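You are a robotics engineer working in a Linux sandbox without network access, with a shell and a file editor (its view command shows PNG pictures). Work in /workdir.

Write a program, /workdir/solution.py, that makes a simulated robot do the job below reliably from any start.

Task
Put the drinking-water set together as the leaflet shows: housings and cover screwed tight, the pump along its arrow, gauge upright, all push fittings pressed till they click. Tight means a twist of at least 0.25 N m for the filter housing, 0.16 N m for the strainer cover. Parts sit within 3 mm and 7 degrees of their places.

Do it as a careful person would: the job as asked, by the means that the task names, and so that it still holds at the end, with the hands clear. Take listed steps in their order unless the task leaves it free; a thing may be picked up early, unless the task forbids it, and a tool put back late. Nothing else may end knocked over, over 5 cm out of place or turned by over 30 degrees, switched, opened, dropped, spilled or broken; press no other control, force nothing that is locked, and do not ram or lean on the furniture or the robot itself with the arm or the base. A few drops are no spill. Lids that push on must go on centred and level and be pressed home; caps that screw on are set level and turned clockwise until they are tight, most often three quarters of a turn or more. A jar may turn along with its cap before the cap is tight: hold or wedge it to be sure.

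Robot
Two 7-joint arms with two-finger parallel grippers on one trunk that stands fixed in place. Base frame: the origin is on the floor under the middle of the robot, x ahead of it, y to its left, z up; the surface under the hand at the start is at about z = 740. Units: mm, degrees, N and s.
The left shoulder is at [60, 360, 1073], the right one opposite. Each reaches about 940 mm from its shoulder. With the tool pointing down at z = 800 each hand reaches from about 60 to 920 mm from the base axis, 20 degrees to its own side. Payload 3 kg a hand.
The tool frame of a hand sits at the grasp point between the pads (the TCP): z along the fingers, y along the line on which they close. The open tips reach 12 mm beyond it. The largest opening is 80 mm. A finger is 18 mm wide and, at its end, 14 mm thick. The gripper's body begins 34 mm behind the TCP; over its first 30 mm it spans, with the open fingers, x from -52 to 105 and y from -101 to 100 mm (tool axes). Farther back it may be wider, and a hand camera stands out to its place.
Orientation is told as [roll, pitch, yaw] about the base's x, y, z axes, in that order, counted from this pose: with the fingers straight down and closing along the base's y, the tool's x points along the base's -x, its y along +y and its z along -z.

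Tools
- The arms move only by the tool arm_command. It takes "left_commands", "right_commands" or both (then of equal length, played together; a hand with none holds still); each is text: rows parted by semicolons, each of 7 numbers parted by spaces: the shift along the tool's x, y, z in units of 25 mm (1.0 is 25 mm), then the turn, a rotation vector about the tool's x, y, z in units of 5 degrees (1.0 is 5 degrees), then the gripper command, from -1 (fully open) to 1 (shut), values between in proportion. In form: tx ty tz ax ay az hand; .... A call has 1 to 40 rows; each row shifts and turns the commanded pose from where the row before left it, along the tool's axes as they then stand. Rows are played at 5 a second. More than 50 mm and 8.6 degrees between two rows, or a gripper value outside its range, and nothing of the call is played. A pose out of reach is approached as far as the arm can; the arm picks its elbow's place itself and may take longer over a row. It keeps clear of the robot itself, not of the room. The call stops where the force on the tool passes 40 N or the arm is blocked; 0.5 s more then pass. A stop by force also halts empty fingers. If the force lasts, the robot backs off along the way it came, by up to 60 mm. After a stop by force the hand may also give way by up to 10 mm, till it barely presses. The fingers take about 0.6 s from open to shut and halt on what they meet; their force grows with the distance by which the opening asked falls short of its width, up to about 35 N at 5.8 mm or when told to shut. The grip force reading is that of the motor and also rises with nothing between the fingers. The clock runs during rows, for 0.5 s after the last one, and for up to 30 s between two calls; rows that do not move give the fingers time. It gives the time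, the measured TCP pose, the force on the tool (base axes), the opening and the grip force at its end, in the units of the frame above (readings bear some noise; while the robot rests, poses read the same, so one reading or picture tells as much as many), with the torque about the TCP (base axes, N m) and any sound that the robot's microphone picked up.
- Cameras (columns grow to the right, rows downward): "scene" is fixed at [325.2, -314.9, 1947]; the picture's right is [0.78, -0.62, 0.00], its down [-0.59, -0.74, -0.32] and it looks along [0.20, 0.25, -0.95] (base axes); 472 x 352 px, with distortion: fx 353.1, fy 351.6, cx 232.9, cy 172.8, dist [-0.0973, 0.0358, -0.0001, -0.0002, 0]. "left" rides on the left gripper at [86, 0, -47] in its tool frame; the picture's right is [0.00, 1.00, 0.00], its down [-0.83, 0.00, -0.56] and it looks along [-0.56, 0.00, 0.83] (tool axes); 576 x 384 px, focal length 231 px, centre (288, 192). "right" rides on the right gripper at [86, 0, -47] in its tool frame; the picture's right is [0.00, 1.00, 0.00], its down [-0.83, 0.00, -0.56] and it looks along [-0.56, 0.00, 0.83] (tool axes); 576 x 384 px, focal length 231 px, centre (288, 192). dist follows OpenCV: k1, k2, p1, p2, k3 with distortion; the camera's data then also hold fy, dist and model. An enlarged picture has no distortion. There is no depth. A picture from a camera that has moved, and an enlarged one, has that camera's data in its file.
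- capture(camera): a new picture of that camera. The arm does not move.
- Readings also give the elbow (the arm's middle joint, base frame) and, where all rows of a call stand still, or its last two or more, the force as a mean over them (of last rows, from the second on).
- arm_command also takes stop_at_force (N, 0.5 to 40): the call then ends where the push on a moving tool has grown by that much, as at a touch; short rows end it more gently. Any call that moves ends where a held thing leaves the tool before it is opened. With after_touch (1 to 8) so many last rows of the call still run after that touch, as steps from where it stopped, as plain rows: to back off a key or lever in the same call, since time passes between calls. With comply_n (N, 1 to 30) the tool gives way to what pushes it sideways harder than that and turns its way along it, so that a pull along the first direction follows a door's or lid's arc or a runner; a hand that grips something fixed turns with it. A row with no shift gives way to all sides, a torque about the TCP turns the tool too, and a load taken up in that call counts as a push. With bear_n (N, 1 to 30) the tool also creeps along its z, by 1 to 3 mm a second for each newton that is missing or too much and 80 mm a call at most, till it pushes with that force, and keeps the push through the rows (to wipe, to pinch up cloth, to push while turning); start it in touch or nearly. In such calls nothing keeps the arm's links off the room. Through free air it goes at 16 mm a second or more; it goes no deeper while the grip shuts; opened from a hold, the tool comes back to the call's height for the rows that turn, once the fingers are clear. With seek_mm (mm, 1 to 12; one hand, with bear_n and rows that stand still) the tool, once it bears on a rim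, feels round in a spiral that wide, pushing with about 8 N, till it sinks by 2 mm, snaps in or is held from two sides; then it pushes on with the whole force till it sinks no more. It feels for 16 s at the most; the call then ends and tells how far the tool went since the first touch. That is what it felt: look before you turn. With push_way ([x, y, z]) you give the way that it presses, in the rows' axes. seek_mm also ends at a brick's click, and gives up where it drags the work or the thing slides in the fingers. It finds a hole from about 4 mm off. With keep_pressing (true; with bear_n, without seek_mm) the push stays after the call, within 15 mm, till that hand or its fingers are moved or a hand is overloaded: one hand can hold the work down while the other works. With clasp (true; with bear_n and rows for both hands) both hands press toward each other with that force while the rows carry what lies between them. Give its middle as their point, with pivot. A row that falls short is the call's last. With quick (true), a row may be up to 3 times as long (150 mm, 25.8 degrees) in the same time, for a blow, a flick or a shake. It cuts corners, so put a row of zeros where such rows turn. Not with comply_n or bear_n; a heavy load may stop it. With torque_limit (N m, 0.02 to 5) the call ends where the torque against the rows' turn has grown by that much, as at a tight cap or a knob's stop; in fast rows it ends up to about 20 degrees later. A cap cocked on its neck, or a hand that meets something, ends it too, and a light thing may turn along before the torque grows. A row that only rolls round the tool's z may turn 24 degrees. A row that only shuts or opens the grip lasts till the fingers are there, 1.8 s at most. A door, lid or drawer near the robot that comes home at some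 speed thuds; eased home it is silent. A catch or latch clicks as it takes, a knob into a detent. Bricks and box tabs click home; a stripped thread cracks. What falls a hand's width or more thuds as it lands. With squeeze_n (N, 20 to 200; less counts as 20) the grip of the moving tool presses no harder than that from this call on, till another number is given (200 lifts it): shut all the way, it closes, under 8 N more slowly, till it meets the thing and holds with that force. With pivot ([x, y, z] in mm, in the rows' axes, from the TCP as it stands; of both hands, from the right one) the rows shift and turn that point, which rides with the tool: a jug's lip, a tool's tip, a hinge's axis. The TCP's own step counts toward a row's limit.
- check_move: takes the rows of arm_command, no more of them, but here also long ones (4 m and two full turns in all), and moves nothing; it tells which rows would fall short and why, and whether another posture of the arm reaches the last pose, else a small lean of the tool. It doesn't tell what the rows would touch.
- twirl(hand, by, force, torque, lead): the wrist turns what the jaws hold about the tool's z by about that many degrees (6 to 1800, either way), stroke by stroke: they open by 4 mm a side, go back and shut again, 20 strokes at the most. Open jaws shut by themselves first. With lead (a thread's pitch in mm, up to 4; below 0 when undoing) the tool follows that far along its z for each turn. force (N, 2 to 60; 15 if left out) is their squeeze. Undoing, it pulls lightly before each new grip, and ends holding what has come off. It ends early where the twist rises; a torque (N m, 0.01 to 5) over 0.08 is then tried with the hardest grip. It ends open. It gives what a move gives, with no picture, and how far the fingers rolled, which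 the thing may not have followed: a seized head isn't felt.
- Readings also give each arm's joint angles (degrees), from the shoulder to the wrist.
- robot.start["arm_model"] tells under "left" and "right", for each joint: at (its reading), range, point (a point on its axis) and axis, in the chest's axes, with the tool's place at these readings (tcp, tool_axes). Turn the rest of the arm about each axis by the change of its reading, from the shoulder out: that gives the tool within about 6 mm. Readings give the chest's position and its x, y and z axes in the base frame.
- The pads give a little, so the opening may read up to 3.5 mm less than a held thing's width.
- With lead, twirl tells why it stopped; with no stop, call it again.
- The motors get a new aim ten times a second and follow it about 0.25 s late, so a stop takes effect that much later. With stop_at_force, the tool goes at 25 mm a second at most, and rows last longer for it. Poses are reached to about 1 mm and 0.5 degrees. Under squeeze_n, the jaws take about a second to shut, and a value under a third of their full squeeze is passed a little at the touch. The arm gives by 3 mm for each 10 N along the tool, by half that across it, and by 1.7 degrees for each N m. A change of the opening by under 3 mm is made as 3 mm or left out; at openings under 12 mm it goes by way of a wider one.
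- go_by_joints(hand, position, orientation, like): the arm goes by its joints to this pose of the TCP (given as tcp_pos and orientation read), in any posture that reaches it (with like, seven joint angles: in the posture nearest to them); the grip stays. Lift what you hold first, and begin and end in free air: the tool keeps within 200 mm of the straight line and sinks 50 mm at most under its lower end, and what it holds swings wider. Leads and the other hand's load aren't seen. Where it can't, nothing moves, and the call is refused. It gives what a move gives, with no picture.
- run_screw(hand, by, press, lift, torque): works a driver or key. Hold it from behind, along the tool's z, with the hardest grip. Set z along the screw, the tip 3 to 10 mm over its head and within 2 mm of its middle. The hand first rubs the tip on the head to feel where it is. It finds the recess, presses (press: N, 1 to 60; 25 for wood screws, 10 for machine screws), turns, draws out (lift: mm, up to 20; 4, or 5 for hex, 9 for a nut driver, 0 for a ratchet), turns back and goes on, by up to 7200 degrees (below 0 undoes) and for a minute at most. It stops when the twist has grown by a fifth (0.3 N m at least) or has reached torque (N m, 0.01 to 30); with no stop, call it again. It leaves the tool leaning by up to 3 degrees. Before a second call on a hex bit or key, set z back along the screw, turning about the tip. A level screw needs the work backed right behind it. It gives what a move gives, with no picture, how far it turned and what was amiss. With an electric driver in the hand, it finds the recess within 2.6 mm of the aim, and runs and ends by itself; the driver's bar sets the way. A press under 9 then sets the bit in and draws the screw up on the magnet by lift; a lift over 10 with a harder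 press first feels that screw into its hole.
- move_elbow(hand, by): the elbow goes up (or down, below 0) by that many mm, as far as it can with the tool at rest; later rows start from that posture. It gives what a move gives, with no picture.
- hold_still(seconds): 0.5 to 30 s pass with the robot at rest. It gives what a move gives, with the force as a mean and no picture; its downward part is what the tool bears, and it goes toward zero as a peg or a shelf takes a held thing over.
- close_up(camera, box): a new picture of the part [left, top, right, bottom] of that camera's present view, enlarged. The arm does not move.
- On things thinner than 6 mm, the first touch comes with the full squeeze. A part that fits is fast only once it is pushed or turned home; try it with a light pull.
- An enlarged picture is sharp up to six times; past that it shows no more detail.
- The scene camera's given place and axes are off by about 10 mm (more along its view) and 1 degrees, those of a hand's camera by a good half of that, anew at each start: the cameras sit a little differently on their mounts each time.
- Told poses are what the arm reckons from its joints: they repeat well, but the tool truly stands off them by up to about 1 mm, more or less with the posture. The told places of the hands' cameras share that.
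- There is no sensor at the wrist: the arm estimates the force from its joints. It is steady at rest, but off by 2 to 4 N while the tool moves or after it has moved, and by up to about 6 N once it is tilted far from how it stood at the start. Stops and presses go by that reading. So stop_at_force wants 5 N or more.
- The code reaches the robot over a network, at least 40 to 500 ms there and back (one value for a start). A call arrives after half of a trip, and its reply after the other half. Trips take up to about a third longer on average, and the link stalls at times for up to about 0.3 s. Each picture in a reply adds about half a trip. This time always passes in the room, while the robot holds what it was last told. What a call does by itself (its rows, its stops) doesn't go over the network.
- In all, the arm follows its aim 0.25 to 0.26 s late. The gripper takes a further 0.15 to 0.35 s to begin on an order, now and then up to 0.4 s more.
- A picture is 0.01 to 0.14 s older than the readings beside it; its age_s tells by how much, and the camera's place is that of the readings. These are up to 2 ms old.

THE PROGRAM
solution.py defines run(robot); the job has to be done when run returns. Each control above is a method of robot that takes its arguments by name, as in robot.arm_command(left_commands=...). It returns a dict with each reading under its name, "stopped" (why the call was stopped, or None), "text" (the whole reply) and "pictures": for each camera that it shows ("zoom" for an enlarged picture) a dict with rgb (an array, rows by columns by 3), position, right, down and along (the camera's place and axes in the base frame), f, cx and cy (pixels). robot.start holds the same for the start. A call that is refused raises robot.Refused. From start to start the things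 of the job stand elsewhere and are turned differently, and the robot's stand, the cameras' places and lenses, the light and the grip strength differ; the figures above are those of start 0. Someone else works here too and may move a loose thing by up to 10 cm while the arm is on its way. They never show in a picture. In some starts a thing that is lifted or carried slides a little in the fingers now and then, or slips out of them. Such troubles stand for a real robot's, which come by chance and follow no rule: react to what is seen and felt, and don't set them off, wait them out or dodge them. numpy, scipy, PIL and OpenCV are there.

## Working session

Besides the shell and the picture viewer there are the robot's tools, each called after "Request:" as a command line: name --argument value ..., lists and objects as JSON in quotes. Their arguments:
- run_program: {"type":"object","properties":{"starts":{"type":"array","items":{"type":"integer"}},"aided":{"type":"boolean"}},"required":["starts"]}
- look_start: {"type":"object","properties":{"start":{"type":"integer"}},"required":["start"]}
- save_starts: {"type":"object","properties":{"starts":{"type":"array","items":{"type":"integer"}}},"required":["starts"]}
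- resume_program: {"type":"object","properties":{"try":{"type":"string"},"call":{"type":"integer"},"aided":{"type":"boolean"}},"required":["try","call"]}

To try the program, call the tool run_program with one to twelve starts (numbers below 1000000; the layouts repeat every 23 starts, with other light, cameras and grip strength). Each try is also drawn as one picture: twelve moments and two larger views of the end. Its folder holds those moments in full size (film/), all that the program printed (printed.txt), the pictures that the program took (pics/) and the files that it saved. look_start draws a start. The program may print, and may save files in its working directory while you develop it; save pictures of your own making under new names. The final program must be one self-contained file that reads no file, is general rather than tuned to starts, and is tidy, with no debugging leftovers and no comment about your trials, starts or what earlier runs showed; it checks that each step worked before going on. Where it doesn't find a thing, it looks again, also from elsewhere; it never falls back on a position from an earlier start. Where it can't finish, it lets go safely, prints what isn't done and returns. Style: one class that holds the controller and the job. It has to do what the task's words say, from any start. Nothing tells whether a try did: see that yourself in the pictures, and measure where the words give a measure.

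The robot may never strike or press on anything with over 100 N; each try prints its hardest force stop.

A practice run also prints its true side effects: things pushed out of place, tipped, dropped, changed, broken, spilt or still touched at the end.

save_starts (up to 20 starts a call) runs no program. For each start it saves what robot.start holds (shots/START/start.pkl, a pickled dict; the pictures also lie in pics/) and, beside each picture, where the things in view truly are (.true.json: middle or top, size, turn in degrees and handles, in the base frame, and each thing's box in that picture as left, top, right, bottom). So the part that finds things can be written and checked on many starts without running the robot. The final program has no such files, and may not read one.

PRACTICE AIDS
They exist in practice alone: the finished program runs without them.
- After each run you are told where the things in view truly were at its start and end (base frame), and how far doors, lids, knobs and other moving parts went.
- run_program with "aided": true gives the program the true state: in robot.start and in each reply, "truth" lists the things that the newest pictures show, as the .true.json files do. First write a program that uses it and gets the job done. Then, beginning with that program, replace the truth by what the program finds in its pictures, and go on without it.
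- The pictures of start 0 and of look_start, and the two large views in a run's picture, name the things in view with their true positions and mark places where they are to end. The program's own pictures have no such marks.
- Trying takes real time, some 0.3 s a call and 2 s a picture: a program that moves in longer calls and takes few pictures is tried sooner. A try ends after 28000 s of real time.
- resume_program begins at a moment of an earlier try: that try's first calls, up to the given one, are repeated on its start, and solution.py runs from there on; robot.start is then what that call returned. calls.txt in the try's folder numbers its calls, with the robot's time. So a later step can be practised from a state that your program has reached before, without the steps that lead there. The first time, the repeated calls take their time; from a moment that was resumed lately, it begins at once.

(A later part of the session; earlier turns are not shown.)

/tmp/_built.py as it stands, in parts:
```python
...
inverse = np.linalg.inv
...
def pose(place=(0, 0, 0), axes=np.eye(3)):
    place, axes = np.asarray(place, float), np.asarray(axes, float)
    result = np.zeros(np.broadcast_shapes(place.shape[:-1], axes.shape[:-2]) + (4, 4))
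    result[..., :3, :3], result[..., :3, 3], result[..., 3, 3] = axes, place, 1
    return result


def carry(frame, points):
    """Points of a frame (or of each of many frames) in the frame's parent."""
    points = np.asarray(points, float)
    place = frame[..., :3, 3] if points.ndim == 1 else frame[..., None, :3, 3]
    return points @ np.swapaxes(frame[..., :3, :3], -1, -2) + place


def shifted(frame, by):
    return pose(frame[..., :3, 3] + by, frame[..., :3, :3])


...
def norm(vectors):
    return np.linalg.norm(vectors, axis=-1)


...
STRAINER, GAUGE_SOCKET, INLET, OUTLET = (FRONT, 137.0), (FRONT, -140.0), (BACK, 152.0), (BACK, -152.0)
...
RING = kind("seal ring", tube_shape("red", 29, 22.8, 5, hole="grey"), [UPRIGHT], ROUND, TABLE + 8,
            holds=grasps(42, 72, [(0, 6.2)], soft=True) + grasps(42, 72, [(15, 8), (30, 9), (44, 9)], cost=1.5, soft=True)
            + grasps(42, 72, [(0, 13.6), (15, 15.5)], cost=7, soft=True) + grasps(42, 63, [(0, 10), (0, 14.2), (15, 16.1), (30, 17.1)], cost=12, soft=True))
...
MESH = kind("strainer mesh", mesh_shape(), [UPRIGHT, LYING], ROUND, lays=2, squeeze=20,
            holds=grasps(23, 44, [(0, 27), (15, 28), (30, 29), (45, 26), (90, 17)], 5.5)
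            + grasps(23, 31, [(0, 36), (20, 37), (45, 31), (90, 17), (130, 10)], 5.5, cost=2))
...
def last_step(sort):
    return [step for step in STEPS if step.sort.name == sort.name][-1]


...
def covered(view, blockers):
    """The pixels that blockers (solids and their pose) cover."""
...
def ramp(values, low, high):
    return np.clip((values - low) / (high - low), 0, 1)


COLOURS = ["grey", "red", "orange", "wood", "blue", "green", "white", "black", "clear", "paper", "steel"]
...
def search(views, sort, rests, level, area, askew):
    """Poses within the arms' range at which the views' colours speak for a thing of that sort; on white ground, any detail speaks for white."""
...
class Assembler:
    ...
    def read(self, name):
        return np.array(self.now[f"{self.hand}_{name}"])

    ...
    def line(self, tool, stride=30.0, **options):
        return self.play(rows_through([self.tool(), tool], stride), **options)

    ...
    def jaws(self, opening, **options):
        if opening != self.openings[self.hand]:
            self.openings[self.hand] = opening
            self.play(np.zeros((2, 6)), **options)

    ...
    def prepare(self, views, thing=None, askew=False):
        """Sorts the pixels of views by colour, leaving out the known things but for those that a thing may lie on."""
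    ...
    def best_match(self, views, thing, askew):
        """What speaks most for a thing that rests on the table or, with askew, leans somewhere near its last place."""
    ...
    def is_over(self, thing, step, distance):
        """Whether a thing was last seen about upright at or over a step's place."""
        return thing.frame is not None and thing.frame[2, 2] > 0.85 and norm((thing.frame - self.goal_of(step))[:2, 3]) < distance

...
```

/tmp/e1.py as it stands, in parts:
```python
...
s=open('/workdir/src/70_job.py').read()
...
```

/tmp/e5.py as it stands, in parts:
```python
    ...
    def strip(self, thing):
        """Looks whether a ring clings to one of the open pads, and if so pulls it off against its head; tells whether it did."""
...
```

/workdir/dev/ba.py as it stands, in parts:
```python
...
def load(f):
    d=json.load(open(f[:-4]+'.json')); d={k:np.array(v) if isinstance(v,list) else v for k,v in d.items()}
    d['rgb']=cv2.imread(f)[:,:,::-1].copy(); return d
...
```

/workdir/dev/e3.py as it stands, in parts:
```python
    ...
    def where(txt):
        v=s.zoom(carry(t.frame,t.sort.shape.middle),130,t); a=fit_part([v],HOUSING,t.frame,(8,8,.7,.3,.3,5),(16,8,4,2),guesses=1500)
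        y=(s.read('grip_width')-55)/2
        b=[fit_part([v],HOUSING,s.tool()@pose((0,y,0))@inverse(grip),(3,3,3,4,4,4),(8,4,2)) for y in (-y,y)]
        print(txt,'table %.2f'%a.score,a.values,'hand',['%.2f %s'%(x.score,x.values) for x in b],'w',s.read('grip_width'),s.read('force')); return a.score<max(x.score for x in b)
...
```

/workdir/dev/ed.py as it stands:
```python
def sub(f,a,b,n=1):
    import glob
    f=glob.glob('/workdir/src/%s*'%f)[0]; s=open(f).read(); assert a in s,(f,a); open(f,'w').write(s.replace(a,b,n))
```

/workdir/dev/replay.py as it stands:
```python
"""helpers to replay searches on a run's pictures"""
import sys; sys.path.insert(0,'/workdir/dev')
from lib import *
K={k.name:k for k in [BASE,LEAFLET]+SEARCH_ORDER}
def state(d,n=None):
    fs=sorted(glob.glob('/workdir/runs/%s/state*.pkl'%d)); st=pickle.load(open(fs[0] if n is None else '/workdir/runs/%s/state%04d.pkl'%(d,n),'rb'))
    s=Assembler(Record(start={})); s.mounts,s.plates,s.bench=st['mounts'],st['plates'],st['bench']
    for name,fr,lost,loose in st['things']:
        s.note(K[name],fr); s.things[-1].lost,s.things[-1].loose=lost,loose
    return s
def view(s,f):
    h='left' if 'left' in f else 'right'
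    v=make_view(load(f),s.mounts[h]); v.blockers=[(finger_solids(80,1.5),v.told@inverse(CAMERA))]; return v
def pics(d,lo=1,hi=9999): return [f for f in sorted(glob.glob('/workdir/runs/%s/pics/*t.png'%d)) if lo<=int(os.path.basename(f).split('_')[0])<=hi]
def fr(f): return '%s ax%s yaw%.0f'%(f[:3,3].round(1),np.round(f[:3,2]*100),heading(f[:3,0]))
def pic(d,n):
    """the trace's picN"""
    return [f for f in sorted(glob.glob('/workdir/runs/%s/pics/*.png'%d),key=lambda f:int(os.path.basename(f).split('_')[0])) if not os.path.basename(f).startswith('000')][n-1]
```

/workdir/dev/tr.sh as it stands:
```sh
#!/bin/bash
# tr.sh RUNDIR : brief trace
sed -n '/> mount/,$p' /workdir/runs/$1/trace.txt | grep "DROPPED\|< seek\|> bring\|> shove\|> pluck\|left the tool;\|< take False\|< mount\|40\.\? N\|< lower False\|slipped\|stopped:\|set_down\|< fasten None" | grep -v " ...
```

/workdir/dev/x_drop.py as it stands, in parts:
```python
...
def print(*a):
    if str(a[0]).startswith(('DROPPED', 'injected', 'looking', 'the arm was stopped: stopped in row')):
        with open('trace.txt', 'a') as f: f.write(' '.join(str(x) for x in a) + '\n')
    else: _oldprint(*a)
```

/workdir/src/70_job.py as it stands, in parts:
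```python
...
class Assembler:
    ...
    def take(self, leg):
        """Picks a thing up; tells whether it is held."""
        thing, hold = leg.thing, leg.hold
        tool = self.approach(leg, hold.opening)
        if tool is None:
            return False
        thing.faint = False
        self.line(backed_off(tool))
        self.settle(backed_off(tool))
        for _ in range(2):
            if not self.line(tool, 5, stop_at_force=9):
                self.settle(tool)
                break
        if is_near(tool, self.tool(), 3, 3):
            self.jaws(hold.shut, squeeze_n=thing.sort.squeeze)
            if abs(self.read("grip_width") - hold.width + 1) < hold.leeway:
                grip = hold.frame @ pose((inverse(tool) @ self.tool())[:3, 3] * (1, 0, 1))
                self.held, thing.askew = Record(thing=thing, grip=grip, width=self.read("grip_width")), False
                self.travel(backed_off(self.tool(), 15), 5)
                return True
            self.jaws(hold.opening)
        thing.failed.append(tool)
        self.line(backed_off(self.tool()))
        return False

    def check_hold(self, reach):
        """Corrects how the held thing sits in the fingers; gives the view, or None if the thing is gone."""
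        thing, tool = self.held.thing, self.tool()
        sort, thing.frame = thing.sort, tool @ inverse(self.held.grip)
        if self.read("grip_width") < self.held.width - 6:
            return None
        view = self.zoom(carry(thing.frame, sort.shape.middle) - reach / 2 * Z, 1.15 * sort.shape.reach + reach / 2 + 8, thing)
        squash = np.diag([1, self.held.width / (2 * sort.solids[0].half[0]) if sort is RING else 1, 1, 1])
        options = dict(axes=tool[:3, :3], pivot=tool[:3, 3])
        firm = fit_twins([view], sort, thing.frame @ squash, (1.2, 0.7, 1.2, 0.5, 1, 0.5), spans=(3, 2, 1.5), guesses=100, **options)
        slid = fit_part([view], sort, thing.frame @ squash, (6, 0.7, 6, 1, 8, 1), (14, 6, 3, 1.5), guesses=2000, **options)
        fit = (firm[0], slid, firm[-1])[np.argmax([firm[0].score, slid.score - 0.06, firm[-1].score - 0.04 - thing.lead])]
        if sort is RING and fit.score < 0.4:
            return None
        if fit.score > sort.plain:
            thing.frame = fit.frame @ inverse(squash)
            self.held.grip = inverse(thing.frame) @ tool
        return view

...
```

View /tmp/m.png

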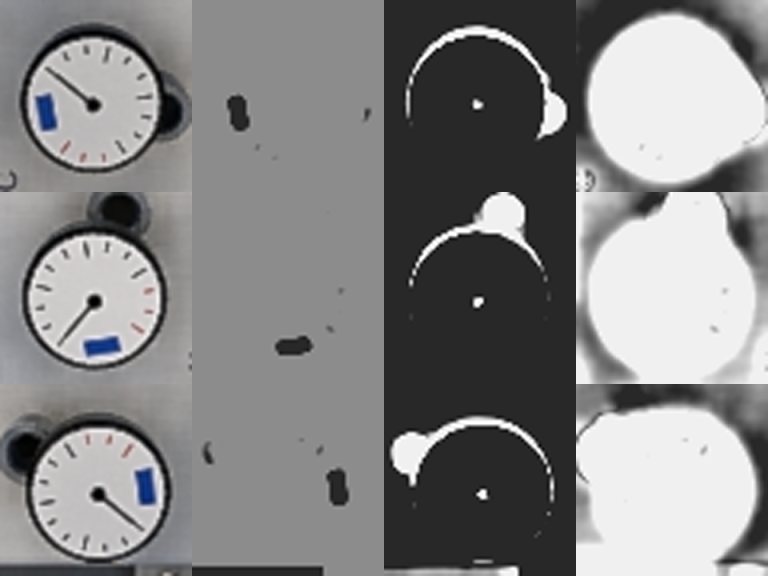

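```bash
cd /workdir && cat > dev/mkask.py <<'EOF'
"""builds dev/ask.pkl: the askew searches of all runs (run, state, name, last place, pictures, found pose)"""
import sys,re; sys.path.insert(0,'/workdir/dev')
from replay import *
out=[]; num=lambda t:np.array(t.split(),float)
for d in sorted(os.listdir('/workdir/runs')):
    D='/workdir/runs/'+d
    if d<'071' or not os.path.exists(D+'/trace.txt') or not os.path.exists(D+'/pics'): continue
    L=open(D+'/trace.txt').read().split('\n')
    shots=[int(x[0]) for x in (l.split() for l in open(D+'/calls.txt')) if x[-1] in('capture','close_up')]
    allp=[f for f in sorted(glob.glob(D+'/pics/*.png'),key=lambda f:int(os.path.basename(f).split('_')[0])) if not os.path.basename(f).startswith('000')]
    shots=shots[-len(allp):]; allp=allp[-len(shots):]
    sts=sorted(int(f[-8:-4]) for f in glob.glob(D+'/state*.pkl'))
    for i,l in enumerate(L):
        if not l.strip().startswith('> seek'): continue
        name=' '.join(l.split()[4:]); j=next((j for j in range(i,len(L)) if L[j].strip().startswith('< seek')),None)
        if j is None: continue
        lr=[(int(re.search(r'c=(\d+)',x).group(1)),re.search(r'\[(.*)\]',x).group(1)) for x in L[i:j] if '> look_round' in x]
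        again=[x for x in lr[1:] if x[1]==lr[0][1]]
        if not again: continue
        c=again[-1][0]; P=[f for f,k in zip(allp,shots) if k>c][:3]
        m=re.search(r'< seek (\w+) \[(.*?)\] ax\[(.*?)\]',L[j])
        if any('zoom' in f for f in P): print('bad',d,c); continue
        out.append(dict(run=d,c=c,state=max(k for k in sts if k<=c),name=name,last=num(lr[0][1]),pics=P,found=None if m.group(1)=='True' else (num(m.group(2)),num(m.group(3))/100)))
pickle.dump(out,open('/workdir/dev/ask.pkl','wb'))
for k,o in enumerate(out): print(k,o['run'],o['c'],o['name'],o['found'] and o['found'][0].round())
EOF
python3 dev/mkask.py | awk '{printf "%s | ", $0}' | sed 's/  */ /g; s/_start/_/g'
```

```text
0 072_0 90 seal ring [ 711. -137. 775.] | 1 072_1 218 seal ring [ 680. -150. 769.] | 2 072_68 138 seal ring [ 762. -238. 774.] | 3 072_68 251 seal ring [760. -62. 776.] | 4 072_68 403 seal ring [622. 68. 764.] | 5 073_0 87 seal ring [677. 91. 765.] | 6 073_0 147 seal ring [620. 84. 764.] | 7 073_0 209 seal ring [672. 69. 769.] | 8 073_0 261 seal ring [623. 89. 771.] | 9 073_0 314 seal ring [624. 93. 771.] | 10 073_0 371 seal ring [625. 92. 771.] | 11 073_0 424 seal ring [624. 92. 771.] | 12 073_0 481 seal ring [619. 90. 764.] | 13 073_0 538 seal ring [620. 94. 764.] | 14 073_0 595 seal ring [623. 91. 771.] | 15 073_0 649 seal ring [619. 89. 764.] | 16 073_0 706 seal ring [624. 92. 771.] | 17 073_0 760 seal ring [618. 91. 765.] | 18 073_0 817 seal ring [619. 91. 764.] | 19 073_1 87 seal ring [654. 6. 765.] | 20 073_1 149 seal ring [ 712. -188. 776.] | 21 073_1 225 seal ring [687. 58. 776.] | 22 073_2 112 seal ring [712. 38. 776.] | 23 073_2 197 seal ring [ 660. -142. 764.] | 24 073_2 345 seal ring [ 658. -164. 764.] | 25 073_5 109 seal ring [630. 182. 764.] | 26 073_5 173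 seal ring [683. 134. 775.] | 27 073_5 235 seal ring [748. 95. 763.] | 28 073_5 316 seal ring [628. 182. 764.] | 29 073_5 369 seal ring [626. 185. 763.] | 30 073_5 427 seal ring [628. 187. 763.] | 31 073_5 483 seal ring [627. 185. 763.] | 32 073_5 541 seal ring [627. 184. 764.] | 33 073_5 597 seal ring [625. 185. 763.] | 34 073_5 652 seal ring [630. 188. 763.] | 35 073_5 707 seal ring [625. 190. 763.] | 36 073_5 765 seal ring [626. 188. 763.] | 37 073_5 820 seal ring [625. 186. 763.] | 38 073_5 875 seal ring [627. 185. 764.] | 39 073_5 933 seal ring [628. 185. 763.] | 40 073_5 991 seal ring [624. 184. 764.] | 41 073_5 1046 seal ring [623. 183. 764.] | 42 074_12 196 black cartridge [639. 50. 782.] | 43 074_12 393 filter housing None | 44 074_12 638 filter housing None | 45 074_12 706 strainer mesh None | 46 074_12 755 strainer mesh None | 47 074_12 1001 pump [ 660. -118. 814.] | 48 074_12 1064 link pipe [593. -36. 765.] | 49 074_12 1241 link pipe [ 625. -107. 800.] | 50 074_12 1433 green hose tail [ 717. -225. 766.] | 51 074_7 192 black cartridge [636. -56. 780.] | 52 074_7 518 strainer mesh None | 53 074_7 574 strainer mesh None | 54 074_7 643 strainer cover None | 55 074_7 691 strainer cover None | 56 074_7 760 pump [643. -62. 772.] | 57 074_7 978 blue hose tail [694. 97. 764.] | 58 074_7 1040 blue hose tail [694. 97. 764.] | 59 074_7 1100 blue hose tail [693. 72. 762.] | 60 074_9 255 orange cartridge [674. 83. 834.] | 61 074_9 634 strainer mesh [590. 54. 764.] | 62 074_9 723 strainer cover None | 63 074_9 764 strainer cover None | 64 074_9 890 link pipe None | 65 074_9 1010 link pipe None | 66 076_102 441 filter housing None | 67 076_111 1023 gauge [ 702. -392. 767.] | 68 076_111 1069 gauge [ 703. -392. 768.] | 69 077_100 824 blue hose tail [703. 8. 772.] | 70 077_100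 889 blue hose tail [730. -45. 772.] | 71 077_100 1046 blue hose tail [707. 29. 772.] | 72 077_100 1139 blue hose tail [707. 18. 763.] | 73 077_100 1241 green hose tail [ 719. -291. 763.] | 74 077_100 1356 green hose tail [ 659. -247. 772.] | 75 077_100 1444 green hose tail [ 651. -256. 763.] | 76 077_100 1583 gauge None | 77 077_100 1627 gauge None | 
```

```bash
cd /workdir && cat > dev/ask.py <<'EOF'
"""ask.py k...: replays askew searches of dev/ask.pkl"""
import sys; sys.path.insert(0,'/workdir/dev')
from replay import *
A=pickle.load(open('/workdir/dev/ask.pkl','rb'))
def case(k):
    o=A[k]; s=state(o['run'],o['state']); th=[t for t in s.things if t.sort.name==o['name'] and t.loose][0]
    th.frame=pose(o['last']); th.lost=True
    return o,s,th,s.prepare([view(s,f) for f in o['pics']],th,True)
if __name__=='__main__':
  for k in map(int,sys.argv[1:]):
    t=time.time(); o,s,th,V=case(k); h=s.best_match(V,th,True)
    print(k,o['name'],'%.0fs'%(time.time()-t),h and '%.2f %.2f %s %s'%(h.share,h.score,h.sure,fr(h.frame)),'was',o['found'] and (h and '%.0f off'%norm(o['found'][0]-h.frame[:3,3])),flush=True)
EOF
python3 - <<'EOF'
import sys; sys.path.insert(0,'dev')
from ed import sub
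sub('40','''                marks = np.where(view.colours[colour] == 0, np.maximum(view.colours[COLOURS.index("steel")], 0), view.colours[colour])
                total, seen = total + free * cv2.remap(marks, spots''','''                total, seen = total + free * cv2.remap(view.colours[colour], spots''')
sub('40','''of that sort; on white ground, any detail speaks for white."""''','''of that sort."""''')
sub('40','''    unlike = np.abs(light - fixtures * np.median(np.append(light[fixtures], 0))) + 1.5 * vivid + 3 * streaks
''','''    relief = light - fixtures * np.median(np.append(light[covered(view, view.blockers[1:2]) > 0], 0))
    unlike = ramp(np.abs(relief) + 1.5 * vivid + 3 * streaks, 0.2, 0.45)
    white = np.where(fixtures, 0.5 + 0.5 * unlike * ramp(relief, -0.05, 0.1), ramp(light, 0.05, 0.28)) * ramp(vivid, 0.2, 0.12)
''')
sub('40','''              np.where(fixtures, 0.5, ramp(light, 0.05, 0.28)) * ramp(vivid, 0.2, 0.12), ramp(-light, 0.25, 0.5) * ramp(vivid, 0.55, 0.35),
''','''              white, ramp(-np.minimum(light, relief + 0.15), 0.25, 0.5) * ramp(vivid, 0.55, 0.35),
''')
sub('40','ramp(unlike, 0.2, 0.45) * ramp(a - b, 0.3, 0.15)]','unlike * ramp(a - b, 0.3, 0.15)]')
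EOF
export OMP_NUM_THREADS=1 OPENBLAS_NUM_THREADS=1; (python3 dev/ask.py 76 67 42 45 48 54 57 69 72 74 > /tmp/m0.txt 2>&1 & python3 dev/ask.py 77 52 56 61 64 62 50 70 73 43 > /tmp/m1.txt 2>&1; wait); cat /tmp/m0.txt /tmp/m1.txt | sed 's/  */ /g'
```

```text
76 gauge 71s 0.44 0.70 True [ 695.8 -296.2 764.5] ax[ -3. -1. 100.] yaw-171 was None
67 gauge 76s 0.58 0.53 True [ 702.3 -392.3 766.9] ax[-65. 54. 54.] yaw-172 was 0 off
42 black cartridge 17s 0.91 0.64 True [638.9 49.9 781.4] ax[50. 87. -2.] yaw-145 was 1 off
45 strainer mesh 10s 0.56 0.58 True [642.4 89.9 775.6] ax[81. 59. 1.] yaw126 was None
48 link pipe 89s 0.62 0.51 True [592.8 -35.8 764.7] ax[ -1. 1. 100.] yaw180 was 0 off
54 strainer cover 19s 0.24 0.56 True [643.3 121.3 814.4] ax[ 0. -0. -100.] yaw71 was None
57 blue hose tail 28s 0.45 0.42 True [694. 96.6 764.4] ax[ -4. -2. 100.] yaw79 was 0 off
69 blue hose tail 28s 0.63 0.52 True [703.1 8.1 771.1] ax[ 16. -99. 2.] yaw-176 was 0 off
72 blue hose tail 23s 0.53 0.43 True [707.8 18.4 763.2] ax[ -1. -2. 100.] yaw102 was 1 off
74 green hose tail 25s 0.48 0.50 True [ 659.3 -247. 771.8] ax[-36. 93. -0.] yaw22 was 1 off
77 gauge 71s 0.45 0.71 True [ 695.7 -296.2 764.4] ax[ -3. -0. 100.] yaw-171 was None
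52 strainer mesh 11s 0.56 0.69 True [647.7 81.8 774.9] ax[ 58. -82. 1.] yaw-143 was None
56 pump 78s 0.63 0.60 True [642.8 -62.1 771.9] ax[-19. 5. 98.] yaw24 was 0 off
61 strainer mesh 9s 0.77 0.57 True [590.2 54.1 762.5] ax[ -1. -1. 100.] yaw41 was 2 off
64 link pipe 81s 0.45 0.27 False [ 625.1 -188.6 794. ] ax[-99. 12. -10.] yaw76 was None
62 strainer cover 25s 0.43 0.50 True [649.7 118.8 816.3] ax[ 1. 1. -100.] yaw-112 was None
50 green hose tail 26s 0.61 0.44 True [ 717.1 -224.9 766.5] ax[ 2. -1. 100.] yaw75 was 0 off
70 blue hose tail 24s 0.58 0.51 True [729.6 -45.3 771.8] ax[-24. 97. 0.] yaw14 was 0 off
73 green hose tail 27s 0.56 0.42 True [ 718.9 -290.8 762.2] ax[ -0. 0. 100.] yaw-158 was 1 off
43 filter housing 31s 0.86 0.31 True [860.7 -34.5 769.7] ax[-100. -6. -1.] yaw-76 was None
```

```bash
cd /workdir && python3 - <<'EOF'
import sys; sys.path.insert(0,'dev')
from ed import sub
sub('70','''            self.jaws(hold.shut, squeeze_n=thing.sort.squeeze)
            if abs(self.read("grip_width") - hold.width + 1) < hold.leeway:
                grip = hold.frame @ pose((inverse(tool) @ self.tool())[:3, 3] * (1, 0, 1))
''','''            grip = hold.frame @ pose((inverse(tool) @ self.tool())[:3, 3] * (1, 0, 1))
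            if hold.shut and self.is_over(thing, last_step(MESH), 11):
                self.lift_off_strainer()
            self.jaws(hold.shut, squeeze_n=thing.sort.squeeze)
            if abs(self.read("grip_width") - hold.width + 1) < hold.leeway:
''')
sub('70','''    def check_hold(self, reach):''','''    def lift_off_strainer(self):
        """Draws a ring that has fallen round the strainer's head up over its wide foot, in a grip too wide to pinch that."""
        tool, head = self.tool(), carry(self.plates[self.hand], (*STRAINER, 0))
        tool = shifted(tool, ((head - tool[:3, 3]) @ tool[:3, 1]) * tool[:3, 1] * (1, 1, 0))
        self.line(tool, 3, stop_at_force=9)
        self.jaws(43.0, squeeze_n=RING.squeeze)
        self.line(shifted(tool, 14 * Z), 4)

    def check_hold(self, reach):''')
EOF
ls runs/073_start5/state* runs/073_start0/state* runs/073_start2/state*; dev/tr.sh 073_start2 120 | tail -8; dev/tr.sh 073_start5 120 | head -5; sed -n 112,120p runs/073_start5/calls.txt; tail -5 runs/073_start2/calls.txt
```

```text
runs/073_start0/state0032.pkl
runs/073_start2/state0032.pkl
runs/073_start2/state0056.pkl
runs/073_start2/state0282.pkl
runs/073_start2/state0294.pkl
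runs/073_start2/state0392.pkl
runs/073_start5/state0032.pkl
runs/073_start5/state0051.pkl
runs/073_start5/state0267.pkl
 . arm_command {'stop_at_force': 9} c=278 tcp [713.1 -138.3 785.8] F [0.4 -1.4 0.2] w 47.0  STOP the force on the tool p
< mount True
< mount True
 > bring c=294 seal ring right 14h>15h mode 38 cost 15.4 last True from [660.4 -142.4 764.3] ax[-1. -1. 100.]  to [711.7
the seal ring has slipped out
 < seek False [657.7 -163.6 764.3] ax[1. 2. 100.] 
 > bring c=357 seal ring right 31l>30l mode 39 cost 17.1 last True from [657.7 -163.6 764.3] ax[1. 2. 100.]  to [711.7 -
< mount True
 > bring c=51 seal ring left 0>0 mode 1 cost 2.5 last True from [657.2 472.2 747.2] ax[-0. 0. 100.]  to [712.3 -38.3 779
DROPPED seal ring [692.6 173.9 851. ] c=72
 < seek False [630.5 181.7 763.5] ax[0. -1. 100.] 
 > bring c=117 seal ring left 0>0 mode 1 cost 1.8 last True from [567.9 483.5 747. ] ax[-0. -0. 100.]  to [712.3 -38.3 7
DROPPED seal ring [671.7 141.2 855.2] c=136
112 213.4 s go_by_joints
113 215.9 s go_by_joints
114 219.1 s go_by_joints
115 219.3 s capture
116 222.2 s go_by_joints
117 222.5 s capture
118 228.7 s arm_command
119 231.9 s go_by_joints
120 233.1 s arm_command
390 652.8 s arm_command
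391 654.7 s arm_command
392 654.8 s close_up
393 657.2 s arm_command
394 660.4 s go_by_joints
```

```bash
cd /workdir && ls && ls dev && wc -l src/*.py
```

```text
__pycache__
dev
pics
runs
shots
solution.py
src
start0
an.py
ask.pkl
ask.py
ba.py
base.py
brute.py
cal.pkl
col.py
cups.py
dbg4.py
drops.py
e1.py
e2.py
e3.py
e4.py
ed.py
exp_base.py
fm.py
found
gen.py
gt.pkl
lib.py
lm.py
margin.py
margin2.py
mc.py
mk.py
mk.sh
mkask.py
mkset.py
mkx.sh
mont.py
pm.py
reach.py
replay.py
resurvey.py
set.pkl
sim.py
sk.py
src_071
src_076
states
tr.sh
trace.py
x_drop.py
    15 src/00_head.py
   194 src/10_geom.py
   186 src/20_models.py
   138 src/30_fit.py
   314 src/40_find.py
   112 src/50_arm.py
   321 src/60_room.py
   722 src/70_job.py
  2002 total
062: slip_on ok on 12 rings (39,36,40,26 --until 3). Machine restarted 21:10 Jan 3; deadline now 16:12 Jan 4
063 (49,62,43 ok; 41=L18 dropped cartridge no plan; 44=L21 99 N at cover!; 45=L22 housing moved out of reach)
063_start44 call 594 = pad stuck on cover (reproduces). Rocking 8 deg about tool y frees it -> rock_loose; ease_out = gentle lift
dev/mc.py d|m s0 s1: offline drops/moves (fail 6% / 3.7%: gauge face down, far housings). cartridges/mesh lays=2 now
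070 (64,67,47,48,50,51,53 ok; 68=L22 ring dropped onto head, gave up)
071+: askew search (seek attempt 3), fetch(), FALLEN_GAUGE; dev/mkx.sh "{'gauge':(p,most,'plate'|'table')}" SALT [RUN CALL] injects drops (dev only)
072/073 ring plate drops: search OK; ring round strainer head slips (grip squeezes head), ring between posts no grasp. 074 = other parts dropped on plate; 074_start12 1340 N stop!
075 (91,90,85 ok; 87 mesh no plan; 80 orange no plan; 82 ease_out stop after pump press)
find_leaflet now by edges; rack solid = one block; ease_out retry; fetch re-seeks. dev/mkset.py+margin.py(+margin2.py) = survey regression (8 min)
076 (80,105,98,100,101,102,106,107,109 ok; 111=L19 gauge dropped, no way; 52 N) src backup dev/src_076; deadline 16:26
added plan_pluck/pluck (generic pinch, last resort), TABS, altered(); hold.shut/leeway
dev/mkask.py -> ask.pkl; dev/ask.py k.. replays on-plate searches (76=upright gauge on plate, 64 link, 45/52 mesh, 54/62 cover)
```

```bash
cd /workdir && cat dev/mk.py && cat dev/an.py && cat dev/tr.sh
```

```text
"""mk.py [rundir call] [--until N] : builds a traced solution.py (optionally resuming from a saved state)"""
import sys,glob,pickle,re,os,py_compile
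a=sys.argv[1:]; until=99
if '--until' in a: i=a.index('--until'); until=int(a[i+1]); del a[i:i+2]
res=''; exp=''
if '--exp' in a: i=a.index('--exp'); exp=open(a[i+1]).read(); del a[i:i+2]
if a:
    d=glob.glob('/workdir/runs/%s*'%a[0])[0]; st=pickle.load(open(glob.glob(d+'/**/state%04d.pkl'%int(a[1]),recursive=True)[0],'rb')); st['calls']=int(a[1])
    st['first']=sum(1 for n,f,l,loose in st['things'] if not loose)-4
    for h in ('mounts','plates'): st[h]={k:v.tolist() for k,v in st[h].items()}
    res=pickle.dumps(st,protocol=2) and None
    import numpy as np
    for h in ('mounts','plates'): st[h]={k:np.array(v) for k,v in st[h].items()}
    res=pickle.dumps(st).hex()
src=''.join(open(f).read() for f in sorted(glob.glob('/workdir/src/*.py')))
open('/workdir/solution.py','w').write(src+open('/workdir/dev/trace.py').read()+'RESUME=%r\nUNTIL=%d\n'%(res,until)+exp)
py_compile.compile('/workdir/solution.py',doraise=True)
"""an.py RUN [start..]: anomalies in the traces"""
import sys,glob,re
for d in sorted(glob.glob('/workdir/runs/%s_start*'%sys.argv[1])):
    if len(sys.argv)>2 and d.split('start')[-1] not in sys.argv[2:]: continue
    print('=====',d); L=open(d+'/trace.txt').read().split('\n'); step=''
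    for i,l in enumerate(L):
        s=l.strip(); show=False
        if s.startswith('> mount'): step=' '.join(s.split()[4:6])
        if 'STOP' in s and not re.search('STOP (None|the force on the tool changed|the twist at the wrist rose)',s): show=True; s=re.sub(r' heard None| rolled None','',s)
        if re.match(r'(< (take|lower|fasten|mount|screw|press|tuck) (False|None)|> (seek|shove|pluck|replan|look_round|set_down)|< seek|REFUSED|Trace|  File|\w*Error)',s): show=True
        if s and not re.match(r'[<>.]|fit |match |calib|.*: in place',s) and not l.startswith('    '): show=True
        if 'heard' in s and not re.search('heard (None|snap )',s): show=True
        if show: print('%4d [%s] %s'%(i+1,step,s[:190]))
#!/bin/bash
# tr.sh RUNDIR : brief trace
sed -n '/> mount/,$p' /workdir/runs/$1/trace.txt | grep "DROPPED\|< seek\|> bring\|> shove\|> pluck\|left the tool;\|< take False\|< mount\|40\.\? N\|< lower False\|slipped\|stopped:\|set_down\|< fasten None" | grep -v "^the arm" | sed 's/  */ /g; s/\[ /[/g; s/t=[0-9.]* //; s/yaw-\?[0-9]*//g; s/heard None rolled None//' | cut -c1-${2:-150}
```

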